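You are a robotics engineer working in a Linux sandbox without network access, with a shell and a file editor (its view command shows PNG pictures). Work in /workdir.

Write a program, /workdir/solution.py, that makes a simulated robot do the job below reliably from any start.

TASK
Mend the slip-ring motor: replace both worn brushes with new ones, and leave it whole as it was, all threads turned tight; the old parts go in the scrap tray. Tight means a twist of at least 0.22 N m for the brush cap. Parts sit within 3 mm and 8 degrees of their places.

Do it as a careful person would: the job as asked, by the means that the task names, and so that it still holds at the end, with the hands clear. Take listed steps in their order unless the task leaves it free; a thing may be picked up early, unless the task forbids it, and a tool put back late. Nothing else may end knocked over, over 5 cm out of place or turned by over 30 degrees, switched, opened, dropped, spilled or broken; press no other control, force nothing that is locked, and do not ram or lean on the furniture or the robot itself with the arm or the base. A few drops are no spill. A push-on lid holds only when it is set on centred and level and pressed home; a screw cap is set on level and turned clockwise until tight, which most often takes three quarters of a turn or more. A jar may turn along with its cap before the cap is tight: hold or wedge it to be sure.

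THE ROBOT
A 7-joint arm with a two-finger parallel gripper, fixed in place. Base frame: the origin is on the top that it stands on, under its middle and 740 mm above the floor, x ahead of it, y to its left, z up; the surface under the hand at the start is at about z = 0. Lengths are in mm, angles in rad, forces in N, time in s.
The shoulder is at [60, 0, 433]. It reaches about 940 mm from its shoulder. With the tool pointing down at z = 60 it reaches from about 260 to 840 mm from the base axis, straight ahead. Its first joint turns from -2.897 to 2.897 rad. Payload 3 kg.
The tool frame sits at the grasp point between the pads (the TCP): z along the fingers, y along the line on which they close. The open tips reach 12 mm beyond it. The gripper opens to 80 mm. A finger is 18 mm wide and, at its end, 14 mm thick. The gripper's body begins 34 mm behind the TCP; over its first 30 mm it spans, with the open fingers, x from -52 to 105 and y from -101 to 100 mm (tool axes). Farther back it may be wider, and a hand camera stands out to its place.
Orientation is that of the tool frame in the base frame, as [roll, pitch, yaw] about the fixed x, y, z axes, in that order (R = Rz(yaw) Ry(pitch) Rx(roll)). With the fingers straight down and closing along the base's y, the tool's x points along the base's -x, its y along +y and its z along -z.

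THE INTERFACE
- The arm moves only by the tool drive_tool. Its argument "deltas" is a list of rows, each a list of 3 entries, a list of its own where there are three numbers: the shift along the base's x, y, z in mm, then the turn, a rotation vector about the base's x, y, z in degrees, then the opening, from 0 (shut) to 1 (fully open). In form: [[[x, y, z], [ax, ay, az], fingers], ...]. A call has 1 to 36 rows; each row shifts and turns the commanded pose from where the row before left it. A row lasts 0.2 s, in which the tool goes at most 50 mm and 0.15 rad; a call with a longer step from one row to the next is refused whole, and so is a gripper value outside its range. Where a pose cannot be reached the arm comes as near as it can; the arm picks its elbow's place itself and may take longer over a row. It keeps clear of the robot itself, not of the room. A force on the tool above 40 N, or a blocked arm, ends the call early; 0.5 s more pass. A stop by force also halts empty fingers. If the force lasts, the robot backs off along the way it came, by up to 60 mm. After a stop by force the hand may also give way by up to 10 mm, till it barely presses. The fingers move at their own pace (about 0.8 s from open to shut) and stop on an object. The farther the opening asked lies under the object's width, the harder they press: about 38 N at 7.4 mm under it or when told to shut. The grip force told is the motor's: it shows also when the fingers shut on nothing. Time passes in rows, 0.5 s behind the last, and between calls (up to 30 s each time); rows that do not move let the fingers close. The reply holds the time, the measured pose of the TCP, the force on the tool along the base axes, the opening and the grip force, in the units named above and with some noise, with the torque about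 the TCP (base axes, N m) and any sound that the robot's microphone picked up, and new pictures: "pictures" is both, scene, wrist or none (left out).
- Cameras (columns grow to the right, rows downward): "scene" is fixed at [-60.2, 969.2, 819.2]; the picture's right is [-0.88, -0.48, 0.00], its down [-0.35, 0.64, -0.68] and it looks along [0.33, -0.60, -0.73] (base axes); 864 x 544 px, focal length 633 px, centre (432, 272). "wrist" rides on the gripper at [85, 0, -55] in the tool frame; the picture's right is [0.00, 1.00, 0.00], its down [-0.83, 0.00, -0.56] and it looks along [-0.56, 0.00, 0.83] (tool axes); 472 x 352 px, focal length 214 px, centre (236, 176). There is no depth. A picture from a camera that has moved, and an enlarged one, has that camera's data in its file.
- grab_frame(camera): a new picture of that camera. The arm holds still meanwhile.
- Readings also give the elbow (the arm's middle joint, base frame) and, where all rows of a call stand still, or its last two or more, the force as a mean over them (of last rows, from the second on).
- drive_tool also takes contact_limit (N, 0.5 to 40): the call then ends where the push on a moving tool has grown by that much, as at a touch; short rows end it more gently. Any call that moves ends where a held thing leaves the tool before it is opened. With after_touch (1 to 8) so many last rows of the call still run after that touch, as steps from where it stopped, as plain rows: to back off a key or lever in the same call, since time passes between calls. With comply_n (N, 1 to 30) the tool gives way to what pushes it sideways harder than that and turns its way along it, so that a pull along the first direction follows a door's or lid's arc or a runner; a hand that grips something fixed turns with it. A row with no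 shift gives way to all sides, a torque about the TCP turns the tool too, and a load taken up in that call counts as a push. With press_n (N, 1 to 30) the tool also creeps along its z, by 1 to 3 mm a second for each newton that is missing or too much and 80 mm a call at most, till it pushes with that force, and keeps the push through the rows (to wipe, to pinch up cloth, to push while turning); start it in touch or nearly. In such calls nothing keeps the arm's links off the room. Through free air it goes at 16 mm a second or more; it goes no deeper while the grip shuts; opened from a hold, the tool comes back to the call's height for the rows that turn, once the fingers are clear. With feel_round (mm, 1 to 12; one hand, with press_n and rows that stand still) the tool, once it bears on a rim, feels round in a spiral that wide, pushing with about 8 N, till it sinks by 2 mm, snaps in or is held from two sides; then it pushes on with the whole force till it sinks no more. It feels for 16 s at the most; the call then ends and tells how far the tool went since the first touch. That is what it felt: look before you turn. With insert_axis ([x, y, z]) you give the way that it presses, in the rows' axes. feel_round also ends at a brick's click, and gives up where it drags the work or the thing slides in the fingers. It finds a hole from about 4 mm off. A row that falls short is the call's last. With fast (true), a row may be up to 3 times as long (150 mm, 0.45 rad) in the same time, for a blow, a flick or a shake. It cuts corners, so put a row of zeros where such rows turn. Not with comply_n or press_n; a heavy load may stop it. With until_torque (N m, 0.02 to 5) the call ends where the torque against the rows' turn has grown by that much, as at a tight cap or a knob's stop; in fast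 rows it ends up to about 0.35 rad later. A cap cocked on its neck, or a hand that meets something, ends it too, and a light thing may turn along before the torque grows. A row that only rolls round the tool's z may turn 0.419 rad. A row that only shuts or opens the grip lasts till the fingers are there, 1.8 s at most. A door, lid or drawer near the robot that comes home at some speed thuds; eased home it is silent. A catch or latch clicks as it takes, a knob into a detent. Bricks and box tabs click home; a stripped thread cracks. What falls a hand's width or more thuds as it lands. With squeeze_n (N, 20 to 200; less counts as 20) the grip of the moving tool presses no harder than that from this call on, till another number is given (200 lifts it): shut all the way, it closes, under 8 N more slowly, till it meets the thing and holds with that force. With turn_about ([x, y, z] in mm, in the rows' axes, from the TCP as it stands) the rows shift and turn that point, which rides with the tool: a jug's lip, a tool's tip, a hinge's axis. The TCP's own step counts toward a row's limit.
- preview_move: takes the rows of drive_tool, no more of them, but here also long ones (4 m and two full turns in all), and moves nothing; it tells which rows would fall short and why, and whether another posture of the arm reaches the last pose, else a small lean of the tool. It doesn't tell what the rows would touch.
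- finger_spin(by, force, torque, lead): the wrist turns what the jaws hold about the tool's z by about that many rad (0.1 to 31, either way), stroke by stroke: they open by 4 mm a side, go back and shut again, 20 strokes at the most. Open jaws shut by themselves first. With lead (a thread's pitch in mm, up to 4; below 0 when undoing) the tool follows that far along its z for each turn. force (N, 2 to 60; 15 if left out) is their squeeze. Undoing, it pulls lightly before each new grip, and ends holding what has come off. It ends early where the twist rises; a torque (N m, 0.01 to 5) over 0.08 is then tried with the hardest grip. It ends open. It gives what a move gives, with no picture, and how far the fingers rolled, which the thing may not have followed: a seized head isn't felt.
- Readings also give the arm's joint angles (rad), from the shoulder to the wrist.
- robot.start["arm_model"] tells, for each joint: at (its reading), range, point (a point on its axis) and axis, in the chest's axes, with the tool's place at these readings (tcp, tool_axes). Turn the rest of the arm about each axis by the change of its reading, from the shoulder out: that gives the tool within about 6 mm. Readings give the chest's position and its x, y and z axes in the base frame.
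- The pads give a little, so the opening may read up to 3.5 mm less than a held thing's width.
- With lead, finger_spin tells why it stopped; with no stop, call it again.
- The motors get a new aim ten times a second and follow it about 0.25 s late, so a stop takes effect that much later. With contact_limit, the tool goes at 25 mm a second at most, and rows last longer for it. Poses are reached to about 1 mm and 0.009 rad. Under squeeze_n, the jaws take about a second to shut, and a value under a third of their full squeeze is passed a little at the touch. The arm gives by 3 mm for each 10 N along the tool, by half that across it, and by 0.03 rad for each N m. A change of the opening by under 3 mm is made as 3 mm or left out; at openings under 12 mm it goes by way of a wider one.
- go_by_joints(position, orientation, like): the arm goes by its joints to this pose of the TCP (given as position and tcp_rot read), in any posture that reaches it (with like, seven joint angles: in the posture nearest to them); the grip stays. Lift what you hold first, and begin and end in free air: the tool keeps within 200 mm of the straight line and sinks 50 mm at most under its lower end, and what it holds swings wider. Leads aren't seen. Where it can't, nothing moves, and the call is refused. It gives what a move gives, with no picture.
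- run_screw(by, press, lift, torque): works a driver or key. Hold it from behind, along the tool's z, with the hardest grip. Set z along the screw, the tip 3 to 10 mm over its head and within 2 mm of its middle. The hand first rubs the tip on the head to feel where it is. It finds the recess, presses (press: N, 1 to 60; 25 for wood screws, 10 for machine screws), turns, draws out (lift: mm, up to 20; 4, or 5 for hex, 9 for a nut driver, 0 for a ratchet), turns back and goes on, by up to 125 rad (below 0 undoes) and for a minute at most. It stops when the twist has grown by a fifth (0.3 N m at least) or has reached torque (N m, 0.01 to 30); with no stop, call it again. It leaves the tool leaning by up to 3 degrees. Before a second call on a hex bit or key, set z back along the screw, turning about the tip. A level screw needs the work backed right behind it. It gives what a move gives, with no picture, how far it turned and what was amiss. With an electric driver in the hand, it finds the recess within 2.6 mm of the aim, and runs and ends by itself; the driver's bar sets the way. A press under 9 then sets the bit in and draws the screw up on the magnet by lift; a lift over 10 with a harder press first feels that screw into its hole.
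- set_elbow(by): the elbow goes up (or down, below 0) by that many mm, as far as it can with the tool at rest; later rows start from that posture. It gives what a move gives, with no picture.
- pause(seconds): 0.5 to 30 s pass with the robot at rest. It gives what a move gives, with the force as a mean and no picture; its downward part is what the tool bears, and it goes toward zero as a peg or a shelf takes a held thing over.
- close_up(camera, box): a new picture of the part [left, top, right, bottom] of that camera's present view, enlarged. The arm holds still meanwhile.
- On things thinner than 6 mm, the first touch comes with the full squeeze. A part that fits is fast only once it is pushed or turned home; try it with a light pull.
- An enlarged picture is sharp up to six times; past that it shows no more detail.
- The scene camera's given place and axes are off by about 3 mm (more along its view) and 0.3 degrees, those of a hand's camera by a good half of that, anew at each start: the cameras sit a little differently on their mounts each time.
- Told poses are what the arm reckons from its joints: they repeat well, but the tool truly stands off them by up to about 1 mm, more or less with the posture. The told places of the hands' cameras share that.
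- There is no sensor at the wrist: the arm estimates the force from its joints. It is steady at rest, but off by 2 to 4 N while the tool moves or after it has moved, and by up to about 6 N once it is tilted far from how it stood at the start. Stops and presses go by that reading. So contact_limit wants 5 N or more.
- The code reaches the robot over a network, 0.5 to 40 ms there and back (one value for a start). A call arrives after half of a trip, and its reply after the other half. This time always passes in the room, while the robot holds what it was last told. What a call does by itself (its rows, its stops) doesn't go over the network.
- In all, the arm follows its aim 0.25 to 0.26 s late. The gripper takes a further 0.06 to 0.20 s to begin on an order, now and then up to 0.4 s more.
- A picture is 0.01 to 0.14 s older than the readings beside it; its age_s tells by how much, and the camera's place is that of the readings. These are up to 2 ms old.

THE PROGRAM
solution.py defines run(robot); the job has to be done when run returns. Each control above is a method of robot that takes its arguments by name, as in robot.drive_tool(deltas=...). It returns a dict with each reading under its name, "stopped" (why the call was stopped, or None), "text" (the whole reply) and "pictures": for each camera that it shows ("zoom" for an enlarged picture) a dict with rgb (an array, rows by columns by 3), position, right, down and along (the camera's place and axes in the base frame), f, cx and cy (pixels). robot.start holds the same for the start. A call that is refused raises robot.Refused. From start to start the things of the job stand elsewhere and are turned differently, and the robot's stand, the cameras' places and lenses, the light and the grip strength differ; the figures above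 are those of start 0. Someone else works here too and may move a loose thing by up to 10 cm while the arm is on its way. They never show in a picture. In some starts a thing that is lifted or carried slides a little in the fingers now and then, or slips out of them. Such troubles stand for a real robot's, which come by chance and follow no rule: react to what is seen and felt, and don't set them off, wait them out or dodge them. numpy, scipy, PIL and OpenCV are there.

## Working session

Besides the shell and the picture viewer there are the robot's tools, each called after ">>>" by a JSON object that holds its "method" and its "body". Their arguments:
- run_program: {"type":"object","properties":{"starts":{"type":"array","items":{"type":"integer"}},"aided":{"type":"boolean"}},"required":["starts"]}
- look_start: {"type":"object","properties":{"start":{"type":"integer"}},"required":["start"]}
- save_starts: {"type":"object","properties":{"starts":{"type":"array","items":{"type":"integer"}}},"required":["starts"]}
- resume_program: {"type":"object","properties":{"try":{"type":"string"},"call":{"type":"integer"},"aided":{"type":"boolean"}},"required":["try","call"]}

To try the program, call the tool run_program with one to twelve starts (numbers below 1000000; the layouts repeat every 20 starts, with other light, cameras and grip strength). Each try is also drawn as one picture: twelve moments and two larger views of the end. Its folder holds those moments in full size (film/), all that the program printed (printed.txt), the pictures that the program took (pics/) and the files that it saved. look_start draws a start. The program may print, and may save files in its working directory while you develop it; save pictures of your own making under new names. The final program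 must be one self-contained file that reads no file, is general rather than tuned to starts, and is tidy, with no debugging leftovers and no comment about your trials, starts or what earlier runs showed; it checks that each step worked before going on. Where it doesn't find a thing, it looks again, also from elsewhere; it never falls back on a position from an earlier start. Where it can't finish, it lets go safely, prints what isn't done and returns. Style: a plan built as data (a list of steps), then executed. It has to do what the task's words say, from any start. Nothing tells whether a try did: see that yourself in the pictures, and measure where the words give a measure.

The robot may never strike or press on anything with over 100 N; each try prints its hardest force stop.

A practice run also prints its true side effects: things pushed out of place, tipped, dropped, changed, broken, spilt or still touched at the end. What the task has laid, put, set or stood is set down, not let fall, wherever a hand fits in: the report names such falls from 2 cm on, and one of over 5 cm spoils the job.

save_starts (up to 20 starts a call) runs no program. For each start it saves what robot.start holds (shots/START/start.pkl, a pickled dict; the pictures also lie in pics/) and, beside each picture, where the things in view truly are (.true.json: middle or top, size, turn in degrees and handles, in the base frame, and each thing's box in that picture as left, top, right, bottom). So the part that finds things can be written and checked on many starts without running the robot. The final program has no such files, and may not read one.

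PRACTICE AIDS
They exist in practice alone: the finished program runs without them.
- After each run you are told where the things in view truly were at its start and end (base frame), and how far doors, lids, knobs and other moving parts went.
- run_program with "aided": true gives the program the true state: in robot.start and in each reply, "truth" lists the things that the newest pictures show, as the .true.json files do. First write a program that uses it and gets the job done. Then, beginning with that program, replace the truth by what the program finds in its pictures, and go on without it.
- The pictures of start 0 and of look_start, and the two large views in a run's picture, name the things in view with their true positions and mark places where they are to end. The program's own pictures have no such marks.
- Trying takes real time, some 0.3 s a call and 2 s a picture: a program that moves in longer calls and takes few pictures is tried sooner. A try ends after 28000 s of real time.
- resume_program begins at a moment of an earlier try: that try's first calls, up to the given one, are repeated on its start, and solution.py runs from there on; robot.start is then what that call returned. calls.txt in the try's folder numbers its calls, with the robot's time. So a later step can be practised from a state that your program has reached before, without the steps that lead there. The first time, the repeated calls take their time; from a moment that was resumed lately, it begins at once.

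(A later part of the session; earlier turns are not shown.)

View /workdir/pics/a.png

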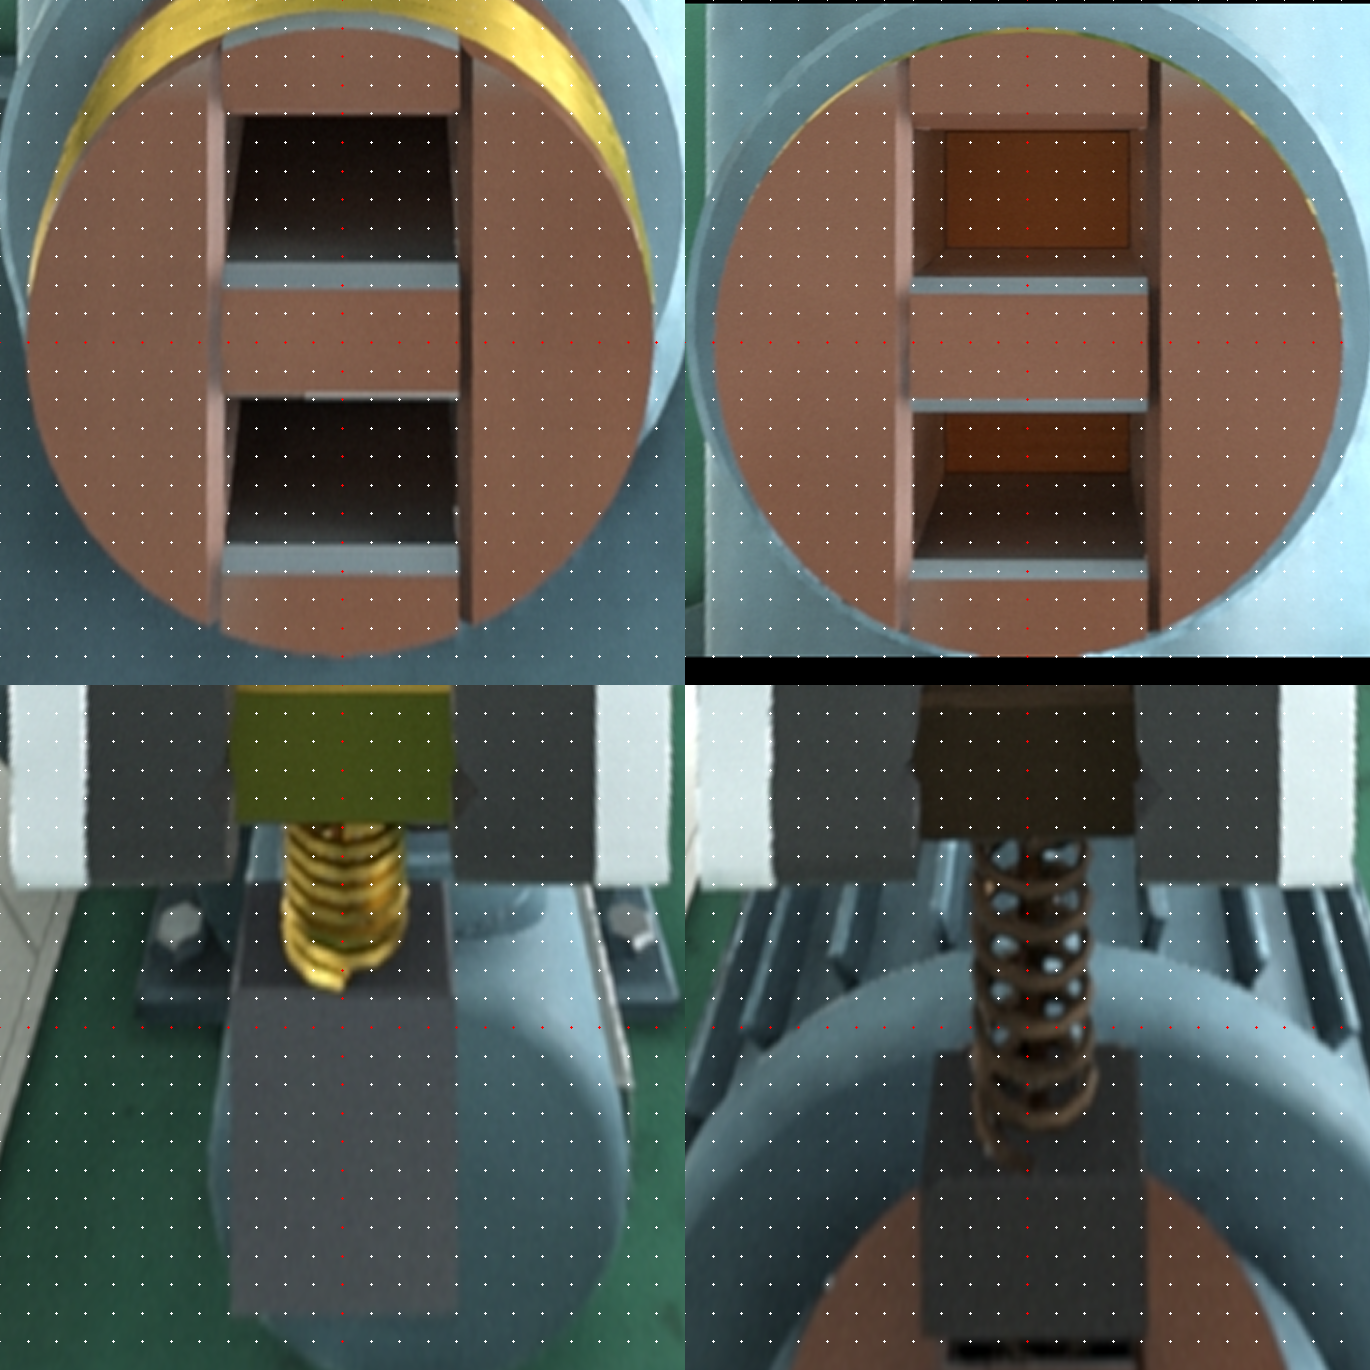

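```bash
cd /workdir; ls; ls dev runs; cat dev/p1_head.py; cat dev/p2_vision.py
```

```text
dev
pics
runs
shots
solution.py
start0
dev:
base.py
geo.py
lib.py
mont.py
p1_head.py
p2_vision.py
t1.py
t2.py
t3.py
t4.py
t5.py

runs:
002_start0
003_start0
004_start0
005_start0
006_start0
007_start0
008_start0
009_start0
010_start1
011_start0
011_start1
"""Change both brushes of the slip-ring motor.

Lengths are in mm, angles in rad. Things are found by their colours and then placed exactly by fitting
their edges in enlarged pictures of the hand camera, which is first calibrated on the fingers.
"""
import itertools

import cv2
import numpy as np
from scipy import ndimage
from scipy.spatial.transform import Rotation

X, Y, Z = np.eye(3)

# The hand, in tool axes.
FULL_OPENING = 80.0
FINGER_TIP, FINGER_HALF_WIDTH, FINGER_THICKNESS = 12.0, 9.0, 14.0
PAD_FRONT, PAD_TOP = 9.2, -6.35
PAD_SEAM_FRONT, PAD_SEAM_TOP = 9.2, 7.9     # how far behind the pad's face it meets the white finger

# The parts. The motor's frame lies on the bench under the cap, with x towards the shaft.
CAP_RADIUS, CAP_HEIGHT, CAP_SEATED_TOP, THREAD_PITCH = 27.0, 33.0, 152.0, 2.0
HOLDER_RADIUS, HOLDER_TOP, SLOT_OFFSET = 22.0, 131.0, 10.0
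MOTOR_AXIS_HEIGHT = 66.0
MOTOR_DRUMS = ((-43, 50, 41), (48, 184, 61), (184, 218, 8))     # from x, to x, radius
BRUSH_THICKNESS, BRUSH_WIDTH, BRUSH_LENGTH, HEAD_HEIGHT, CARBON_LENGTH = 10.0, 16.0, 46.0, 9.0, 26.0
BRUSH_TOP_IN_MOTOR, BRUSH_TOP_IN_RACK = 148.0, 50.0
TRAY_SIZE, TRAY_RIM, TRAY_FLOOR = (120.0, 100.0), 40.0, 6.0
LEAFLET_WIDTH, LEAFLET_HEIGHT, LEAFLET_LEAN = 425.0, 262.0, 145.0


class Trouble(Exception):
    """A step did not work out."""


# ---------------------------------------------------------------- geometry

def unit(v):
    return v / np.linalg.norm(v, axis=-1, keepdims=True)


def wrap(angle):
    return (angle + np.pi) % (2 * np.pi) - np.pi


def turn(rotation_vector):
    return Rotation.from_rotvec(rotation_vector).as_matrix()


def heading_of(v):
    return np.arctan2(v[1], v[0])


def at_height(point, z):
    return np.array([point[0], point[1], z])


def grid(*axes):
    return np.stack(np.meshgrid(*axes, indexing="ij"), -1).reshape(-1, len(axes)).astype(float)


def hanging(heading, tilt=0.0):
    """Axes with z down and x at the heading; a tilt swings z towards the heading and raises x."""
    return turn(Z * heading) @ np.diag([1.0, -1.0, -1.0]) @ turn(Y * tilt)


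class Pose:
    """A frame: origin p, and axes as the columns of R."""

    def __init__(self, p, R=np.eye(3)):
        self.p, self.R = np.array(p, float), R

    def __call__(self, points):
        return np.asarray(points, float) @ self.R.T + self.p

    def __matmul__(self, other):
        return Pose(self(other.p), self.R @ other.R)

    def inverse(self):
        return Pose(-self.p @ self.R, self.R.T)

    def shifted(self, by):
        return Pose(self.p + by, self.R)

    @property
    def heading(self):
        """The heading of x, also where a hanging frame is tilted about its y."""
        return heading_of(np.cross(self.R[:, 1], Z * np.sign(self.R[2, 2])))


def on_bench(point, heading):
    return Pose(at_height(point, 0), turn(Z * heading))


def box_distance(points, low, high):
    outside = np.maximum(np.asarray(low) - points, points - np.asarray(high))
    return np.linalg.norm(np.maximum(outside, 0), axis=-1) + np.minimum(outside.max(-1), 0)


def cylinder_distance(radial, along, radius, start, end):
    return box_distance(np.stack([radial, along], -1), (-radius, start), (radius, end))


# ---------------------------------------------------------------- pictures

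def white_gains(rgb):
    """Channel gains that make the brightest unclipped parts of a whole picture neutral."""
    pixels = rgb.reshape(-1, 3).astype(float)
    pixels = pixels[pixels.max(1) < 250]
    level = pixels.sum(1)
    white = np.median(pixels[level >= np.percentile(level, 95)], 0)
    return white.mean() / white


def camera_pose(picture):
    axes = np.array([picture["right"], picture["down"], picture["along"]], float)
    return Pose(picture["position"], Rotation.from_matrix(axes.T).as_matrix())


class View:
    """A white-balanced picture with its camera."""

    def __init__(self, picture, gains, camera):
        self.rgb = (picture["rgb"] * gains).astype(np.float32)
        self.eye, self.axes = camera.p, camera.R.T
        self.focal = picture["f"]
        self.centre = np.array([picture["cx"], picture["cy"]]) - 0.5
        self.size = np.array(self.rgb.shape[1::-1])
        smooth = cv2.GaussianBlur(self.rgb, (0, 0), 0.8) + 4
        self.level = smooth.mean(2)
        self.red = np.log(smooth[..., 0] / smooth[..., 1])
        self.blue = np.log(smooth[..., 2] / smooth[..., 1])

    def project(self, points):
        local = (np.asarray(points, float) - self.eye) @ self.axes.T
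        return self.centre + self.focal * local[..., :2] / np.maximum(local[..., 2:], 1e-3)

    def on_level(self, pixels, z):
        """Where the rays through these pixels meet the height z."""
        rays = (np.asarray(pixels, float) - self.centre) / self.focal @ self.axes[:2] + self.axes[2]
        return self.eye + rays * (z - self.eye[2]) / np.minimum(rays[..., 2:], -1e-3)

    def contains(self, pixels, margin=0):
        return ((pixels >= margin) & (pixels <= self.size - 1 - margin)).all(-1)

    def sample(self, image, points, outside=0.0):
        """The image's values where these points show."""
        pixels = self.project(points)
        index = np.rint(np.clip(pixels, 0, self.size - 1)).astype(int)
        return np.where(self.contains(pixels), image[index[..., 1], index[..., 0]], outside)

    def mask(self, colour):
        red, blue = self.red, self.blue
        if colour == "bench":
            return (red < -0.3) & (blue < -0.03)
        if colour == "motor":
            return (red < -0.1) & (red > -0.5) & (blue > 0.02) & (blue < 0.25)
        if colour == "tray":
            return (red > 0.65) & (blue > -0.3)
        if colour == "brass":
            return (red > -0.2) & (red < 0.45) & (blue < -0.6)
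        if colour == "holder":
            return (red > 0.15) & (red < 0.65) & (blue > -0.35)
        if colour == "rust":
            return (red > 0.05) & (red < 0.5) & (blue < -0.12)
        bench = self.mask("bench")
        bench_level = np.median(self.level[bench] if bench.any() else self.level)
        neutral = (np.abs(red) < 0.15) & (np.abs(blue) < 0.17)
        if colour == "white":
            return neutral & (self.level > 1.45 * bench_level)
        return neutral & (self.level < {"dark": 1.25, "black": 0.85}[colour] * bench_level)

    def blobs(self, mask, z, smallest, largest):
        """The outlines at the height z of the mask's patches within these areas (mm2), largest first."""
        found = []
        for contour in cv2.findContours(mask.astype(np.uint8), cv2.RETR_EXTERNAL, cv2.CHAIN_APPROX_NONE)[0]:
            outline = self.on_level(contour[:, 0], z)[:, :2].astype(np.float32)
            area = cv2.contourArea(outline)
            if smallest < area < largest:
                found.append((area, outline))
        return [outline for _, outline in sorted(found, key=lambda item: -item[0])]


def rectangle_round(outline):
    """The middle, the long side's heading, and the length and width of the tightest rectangle."""
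    middle, (a, b), degrees = cv2.minAreaRect(outline)
    return np.array(middle), np.radians(degrees + (90 if b > a else 0)), max(a, b), min(a, b)


# ---------------------------------------------------------------- edge fitting
# A shape maps the eye's place in a thing's frame to its visible edges: rows of point and tangent.

def line(start, end, count):
    start, end = np.array(start, float), np.array(end, float)
    along = (np.arange(count)[:, None] + 0.5) / count
    return np.hstack([start + along * (end - start), np.tile(unit(end - start), (count, 1))])


def circle(radius, z, count=72):
    a = np.arange(count) * 2 * np.pi / count
    c, s, zero = np.cos(a), np.sin(a), np.zeros(count)
    return np.stack([radius * c, radius * s, zero + z, -s, c, zero], 1)


def unhidden(edges, eye, boxes):
    """The edges that none of the boxes (low corner, high corner) hides."""
    points = edges[:, :3]
    ray = unit(eye - points) + 1e-9
    seen = np.ones(len(edges), bool)
    for low, high in boxes:
        a, b = (np.asarray(low) - points) / ray, (np.asarray(high) - points) / ray
        seen &= np.maximum(a, b).min(1) < np.maximum(np.minimum(a, b).max(1), 0) + 0.05
    return edges[seen]


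def box_edges(low, high, spacing=1.2):
    edges = []
    for axis in range(3):
        for corner in itertools.product(*[(low[i],) if i == axis else (low[i], high[i]) for i in range(3)]):
            start, way = np.array(corner, float), np.eye(3)[axis]
            length = high[axis] - low[axis]
            edges.append(line(start + way, start + way * (length - 1), min(12, int(length / spacing))))
    return np.vstack(edges)


def finger_shape(gap):
    def shape(eye):
        edges = []
        for side in (-1, 1):
            front, top = side * (gap / 2 + PAD_SEAM_FRONT), side * (gap / 2 + PAD_SEAM_TOP)
            edges += [line((PAD_FRONT, front, PAD_TOP + 2), (PAD_FRONT, front, 8), 16),
                      line((PAD_FRONT - 2, top, PAD_TOP), (2 - PAD_FRONT, top, PAD_TOP), 16)]
        return np.vstack(edges)
    return shape


def cap_shape(eye):
    """The cap's outline. Its frame lies in the middle of its top, with z towards the open end."""
    reach = np.hypot(eye[0], eye[1])
    edges = []
    for z, radius, end_seen in ((0.6, CAP_RADIUS - 0.4, eye[2] < 0), (CAP_HEIGHT, CAP_RADIUS, eye[2] > CAP_HEIGHT)):
        rim = circle(radius, z)
        edges.append(rim[(rim[:, :2] @ eye[:2] > radius ** 2) != end_seen])
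    if reach > CAP_RADIUS:
        for angle in heading_of(eye) + np.arccos(CAP_RADIUS / reach) * np.array([-1, 1]):
            foot = CAP_RADIUS * np.array([np.cos(angle), np.sin(angle), 0])
            edges.append(line(foot + 2 * Z, foot + (CAP_HEIGHT - 2) * Z, 8))
    return np.vstack(edges)


def contrast(view, pixels, normals, reach):
    """How sharply the colour changes at each half pixel across each edge point, on a scale from 0 to 1."""
    steps = np.arange(-reach - 0.5, reach + 0.6, 0.5)
    image = cv2.GaussianBlur(view.rgb, (0, 0), 1.0)
    across = pixels[:, None] + steps[:, None] * normals[:, None]
    tangents = normals[:, None, ::-1] * [1, -1]
    colours = np.mean([cv2.remap(image, (across + k * tangents).astype(np.float32), None, cv2.INTER_LINEAR,
                                 borderMode=cv2.BORDER_REPLICATE) for k in (-2, 0, 2)], 0)
    change = colours[:, 2:] - colours[:, :-2]
    grey = change.mean(2, keepdims=True)
    strength = np.linalg.norm(grey + 2 * (change - grey), axis=2)
    level = ndimage.uniform_filter1d(colours.mean(2), 41, axis=1, mode="nearest")[:, 1:-1]
    strength /= level + 20
    return strength / (strength + 0.08)


def fit_edges(views, shape, pose, moves):
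    """Shift and turn the pose within the moves (rows of shift and rotation vector) till its edges match.

    Returns the pose and the share of the edge points that lie on an edge of the pictures.
    """
    moves = np.array(moves, float)
    random = np.random.default_rng(0)
    share = 0.0
    for spread in (1.0, 0.5, 0.2, 0, 0, 0):
        seen = []
        for view in views:
            edges = shape(pose.inverse()(view.eye))
            points, tangents = pose(edges[:, :3]), edges[:, 3:] @ pose.R.T
            inside = view.contains(view.project(points), 4)
            points, tangents = points[inside], tangents[inside]
            pixels = view.project(points)
            normals = unit(view.project(points + 0.1 * tangents) - pixels)[:, ::-1] * [1, -1]
            flow = moves[:, None, :3] + np.cross(moves[:, None, 3:], points - pose.p)
            slopes = ((view.project(points + 0.01 * flow) - pixels) * normals).sum(2).T * 100
            if len(points):
                seen.append((view, pixels, normals, slopes))
        if not seen:
            return pose, 0.0
        slopes = np.vstack([item[3] for item in seen])
        reach = int(np.clip(spread * np.abs(slopes).sum(1).max(), 3, 120))
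        profiles = np.vstack([contrast(*item[:3], reach) for item in seen])
        rows = np.arange(len(slopes))
        if spread:
            blur = max(1.0, spread * np.linalg.norm(slopes, axis=1).mean() / 6)
            profiles = ndimage.gaussian_filter1d(profiles, blur, axis=1)
            step = np.zeros(len(moves))
            for scale, count in ((1, 8000), (0.3, 1500), (0.1, 500)):
                trials = np.clip(step + scale * spread * random.uniform(-1, 1, (count, len(moves))), -spread, spread)
                index = np.clip(np.rint(2 * (trials @ slopes.T + reach)).astype(int), 0, 4 * reach)
                step = trials[profiles[rows, index].mean(1).argmax()]
        else:
            peak = profiles[:, 1:-1].argmax(1) + 1
            before, best, after = (profiles[rows, peak + k] for k in (-1, 0, 1))
            sharp = (best >= np.maximum(before, after)) & (best > 0.25)
            offset = (peak + np.clip(0.5 * (before - after) / (before - 2 * best + after - 1e-9), -1, 1)) / 2 - reach
            step = np.zeros(len(moves))
            for _ in range(5):
                weight = sharp * best / (1 + (offset - slopes @ step) ** 2)
                step = np.linalg.solve(slopes.T * weight @ slopes + 20 * np.eye(len(moves)), slopes.T * weight @ offset)
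            share = np.mean(sharp & (np.abs(offset - slopes @ step) < 2))
        move = step @ moves
        pose = Pose(pose.p + move[:3], turn(move[3:]) @ pose.R)
    return pose, share


def shifts(*vectors):
    return [np.r_[v, 0, 0, 0] for v in vectors]


def turns(*vectors):
    return [np.r_[0, 0, 0, v] for v in vectors]
```

```bash
cd /workdir; cat dev/lib.py; cat dev/base.py; cat dev/mont.py; cat solution.py; nproc; free -g
```

```text
import glob,json,pickle,os
from PIL import Image
for _f in sorted(glob.glob('/workdir/dev/p[0-9]_*.py')): exec(compile(open(_f).read(),_f,'exec'))
np.set_printoptions(precision=2,suppress=True,linewidth=170)
def ld(f):
    d=pickle.load(open(f,'rb')); return d
def tool_of(pic):
    A=np.array([pic['right'],pic['down'],pic['along']]); T=np.array([[0,1,0],[-0.8276,0,-0.5614],[-0.5614,0,0.8276]])
    R=A.T@T; R=Rotation.from_matrix(R).as_matrix(); return Pose(np.array(pic['position'])-R@[85,0,-55],R)
def overlay(view,shape,pose,sc=1,im=None,col=(255,0,255)):
    if im is None: im=cv2.resize(np.clip(view.rgb,0,255).astype(np.uint8),None,fx=sc,fy=sc,interpolation=cv2.INTER_CUBIC)
    e=shape(pose.inverse()(view.eye))
    for p in (view.project(pose(e[:,:3]))+.5)*sc-.5:
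        if np.abs(p).max()<5000: cv2.circle(im,(int(round(p[0]*8)),int(round(p[1]*8))),8,col,-1,cv2.LINE_AA,3)
    return im
def sheet(ims,cols,name='pics/a.png'):
    h=max(i.shape[0] for i in ims);w=max(i.shape[1] for i in ims)
    M=np.zeros((h*((len(ims)+cols-1)//cols),w*cols,3),np.uint8)
    for k,i in enumerate(ims): M[k//cols*h:k//cols*h+i.shape[0],k%cols*w:k%cols*w+i.shape[1]]=i
    Image.fromarray(M).save(name)
def start(s):
    d=pickle.load(open(f'/workdir/shots/{s}/start.pkl','rb'))
    d['things']=sum((json.load(open(f'/workdir/shots/{s}/pics/000_{c}.true.json'))['things'] for c in ('scene','wrist')),[])
    return d
def told(pos,rot): return Pose(pos,Rotation.from_euler('xyz',rot).as_matrix())
_a=np.arctan2(85,125); MOUNT=Pose([85,0,-55],np.array([[0,1,0],[-np.cos(_a),0,-np.sin(_a)],[-np.sin(_a),0,np.cos(_a)]]).T)
def rect(view,pose,half,res,gridmm=None):
    n=int(2*half/res); g=(np.arange(n)-n/2+.5)*res
    P=pose(np.stack(np.broadcast_arrays(g[:,None],g[None,:],0*g[None,:]),-1))
    im=cv2.remap(np.clip(view.rgb,0,255).astype(np.uint8),view.project(P).astype(np.float32),None,cv2.INTER_CUBIC)
    if gridmm:
        for k in np.arange(-(half//gridmm)*gridmm,half,gridmm):
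            for j in np.arange(-(half//gridmm)*gridmm,half,gridmm):
                cv2.circle(im,(int(round(k/res+n/2-.5)),int(round(j/res+n/2-.5))),1,(255,0,0) if k==0 or j==0 else (255,255,255),-1)
    return im
import numpy as np
from scipy.spatial.transform import Rotation as Rot
from PIL import Image
import pickle

def down(yaw):
    """Tool pointing down, its x (the camera's side) at the heading yaw."""
    c, s = np.cos(yaw), np.sin(yaw)
    return np.array([[c, s, 0], [s, -c, 0], [0, 0, -1.0]])
Z3=[0,0,0]
class Arm:
    def __init__(s, robot):
        s.r = robot; s.last = robot.start; s.open = min(1,s.last['finger_gap']/80)
        if s.last['grip_force']>5: s.open=0
        s.sync()
    def sync(s): s.cp, s.cR = s.p, s.R
    @property
    def p(s): return np.array(s.last['position'], float)
    @property
    def R(s): return Rot.from_euler('xyz', s.last['tcp_rot']).as_matrix()
    def log(s, tag):
        l = s.last
        print(tag, 't', l['clock'], 'p', l['position'], 'e', np.round(s.p-s.cp,1).tolist(), np.round(Rot.from_matrix(s.R@s.cR.T).as_rotvec(),3).tolist(), 'F', l.get('mean force',l['contact_force']), 'M', l['moment'], 'gap', l['finger_gap'], l['grip_force'], 'q', np.round(l['joint angles'],2).tolist(), l['stopped'] or '', l.get('sound',''))
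    def move(s, p=None, R=None, opening=None, step=40, turn=0.13, tag='move', still=0, **kw):
        if opening is not None: s.open = opening
        p = s.cp if p is None else np.array(p,float); R = s.cR if R is None else R
        d = p - s.cp
        rv = Rot.from_matrix(R @ s.cR.T).as_rotvec()
        n = int(max(1, np.ceil(np.linalg.norm(d)/step), np.ceil(np.linalg.norm(rv)/turn)))
        rows = [[list(d/n), list(np.degrees(rv)/n), s.open]]*n + [[Z3,Z3,s.open]]*still
        s.cp, s.cR = p, R
        for i in range(0, len(rows), 36):
            s.last = s.r.drive_tool(deltas=rows[i:i+36], **kw)
            if s.last['stopped']: break
        s.log(tag)
        if s.last['stopped']: s.sync()
        return s.last['stopped']
    def grip(s, opening, **kw):
        s.open = opening
        s.last = s.r.drive_tool(deltas=[[Z3,Z3,opening]]*3, **kw)
        s.log('grip')
    def shot(s, name, cam='wrist', box=None):
        if box is None:
            r = s.r.grab_frame(camera=cam); p = r['pictures'][cam]
        else:
            r = s.r.close_up(camera=cam, box=box); p = r['pictures']['zoom']
        Image.fromarray(p['rgb']).save(name + '.png')
        pickle.dump(dict(pic=p, truth=r.get('truth'), pos=s.last['position'], rot=s.last['tcp_rot'], gap=s.last['finger_gap']), open(name + '.pkl', 'wb'))
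        return p
import sys
from PIL import Image
out=sys.argv[1]; cols=int(sys.argv[2]); sc=float(sys.argv[3]); fs=sys.argv[4:]
ims=[Image.open(f).convert('RGB') for f in fs]
ims=[i.resize((int(i.width*sc),int(i.height*sc)),Image.LANCZOS) for i in ims]
w=max(i.width for i in ims);h=max(i.height for i in ims)
M=Image.new('RGB',(w*cols,h*((len(ims)+cols-1)//cols)))
for k,i in enumerate(ims): M.paste(i,((k%cols)*w,(k//cols)*h))
M.save(out)
import numpy as np
from scipy.spatial.transform import Rotation as Rot
from PIL import Image
import pickle

def down(yaw):
    """Tool pointing down, its x (the camera's side) at the heading yaw."""
    c, s = np.cos(yaw), np.sin(yaw)
    return np.array([[c, s, 0], [s, -c, 0], [0, 0, -1.0]])
Z3=[0,0,0]
class Arm:
    def __init__(s, robot):
        s.r = robot; s.last = robot.start; s.open = min(1,s.last['finger_gap']/80)
        if s.last['grip_force']>5: s.open=0
        s.sync()
    def sync(s): s.cp, s.cR = s.p, s.R
    @property
    def p(s): return np.array(s.last['position'], float)
    @property
    def R(s): return Rot.from_euler('xyz', s.last['tcp_rot']).as_matrix()
    def log(s, tag):
        l = s.last
        print(tag, 't', l['clock'], 'p', l['position'], 'e', np.round(s.p-s.cp,1).tolist(), np.round(Rot.from_matrix(s.R@s.cR.T).as_rotvec(),3).tolist(), 'F', l.get('mean force',l['contact_force']), 'M', l['moment'], 'gap', l['finger_gap'], l['grip_force'], 'q', np.round(l['joint angles'],2).tolist(), l['stopped'] or '', l.get('sound',''))
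    def move(s, p=None, R=None, opening=None, step=40, turn=0.13, tag='move', still=0, **kw):
        if opening is not None: s.open = opening
        p = s.cp if p is None else np.array(p,float); R = s.cR if R is None else R
        d = p - s.cp
        rv = Rot.from_matrix(R @ s.cR.T).as_rotvec()
        n = int(max(1, np.ceil(np.linalg.norm(d)/step), np.ceil(np.linalg.norm(rv)/turn)))
        rows = [[list(d/n), list(np.degrees(rv)/n), s.open]]*n + [[Z3,Z3,s.open]]*still
        s.cp, s.cR = p, R
        for i in range(0, len(rows), 36):
            s.last = s.r.drive_tool(deltas=rows[i:i+36], **kw)
            if s.last['stopped']: break
        s.log(tag)
        if s.last['stopped']: s.sync()
        return s.last['stopped']
    def grip(s, opening, **kw):
        s.open = opening
        s.last = s.r.drive_tool(deltas=[[Z3,Z3,opening]]*3, **kw)
        s.log('grip')
    def shot(s, name, cam='wrist', box=None):
        if box is None:
            r = s.r.grab_frame(camera=cam); p = r['pictures'][cam]
        else:
            r = s.r.close_up(camera=cam, box=box); p = r['pictures']['zoom']
        Image.fromarray(p['rgb']).save(name + '.png')
        pickle.dump(dict(pic=p, truth=r.get('truth'), pos=s.last['position'], rot=s.last['tcp_rot'], gap=s.last['finger_gap']), open(name + '.pkl', 'wb'))
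        return p

def run(robot):
    a = Arm(robot); Z=np.array([0,0,1.]); a.log=lambda t:None
    cap=lambda: [t['yaw'] for t in robot.grab_frame(camera='wrist')['truth'] if 'cap' in t['name']]
    C=np.array([t['centre'] for t in robot.start['truth'] if 'cap' in t['name']][0]); C[2]=0
    a.move(C+Z*260, down(np.radians(245)))
    a.move(C+Z*141, step=20,still=2)
    def tw(n=5):
        v=[]
        for i in range(n):
            a.last=robot.pause(seconds=0.5); v.append(a.last['moment'][2])
        return f"{np.mean(v):.2f}+-{np.std(v):.2f}"
    print('free',tw()); a.grip(0); print('held',tw(),a.last['grip_force'],a.last['finger_gap'])
    yaw=245
    for d in (15,-9,-3,-3,-3,-3,-3,-3,-3,-3,-3,-5,-10):
        yaw+=d; a.move(None,down(np.radians(yaw)),turn=0.03)
        snd=[l for l in a.last['text'].split('\n') if 'sound' in l or 'heard' in l]
        print(yaw-245,tw(),round(np.degrees(Rot.from_matrix(a.R@a.cR.T).as_rotvec()[2]),2),cap(),snd)
    a.grip(1); print('free',tw(),cap())
2
               total        used        free      shared  buff/cache   available
Mem:               3           0           3           0           0           3
Swap:              0           0           0
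```

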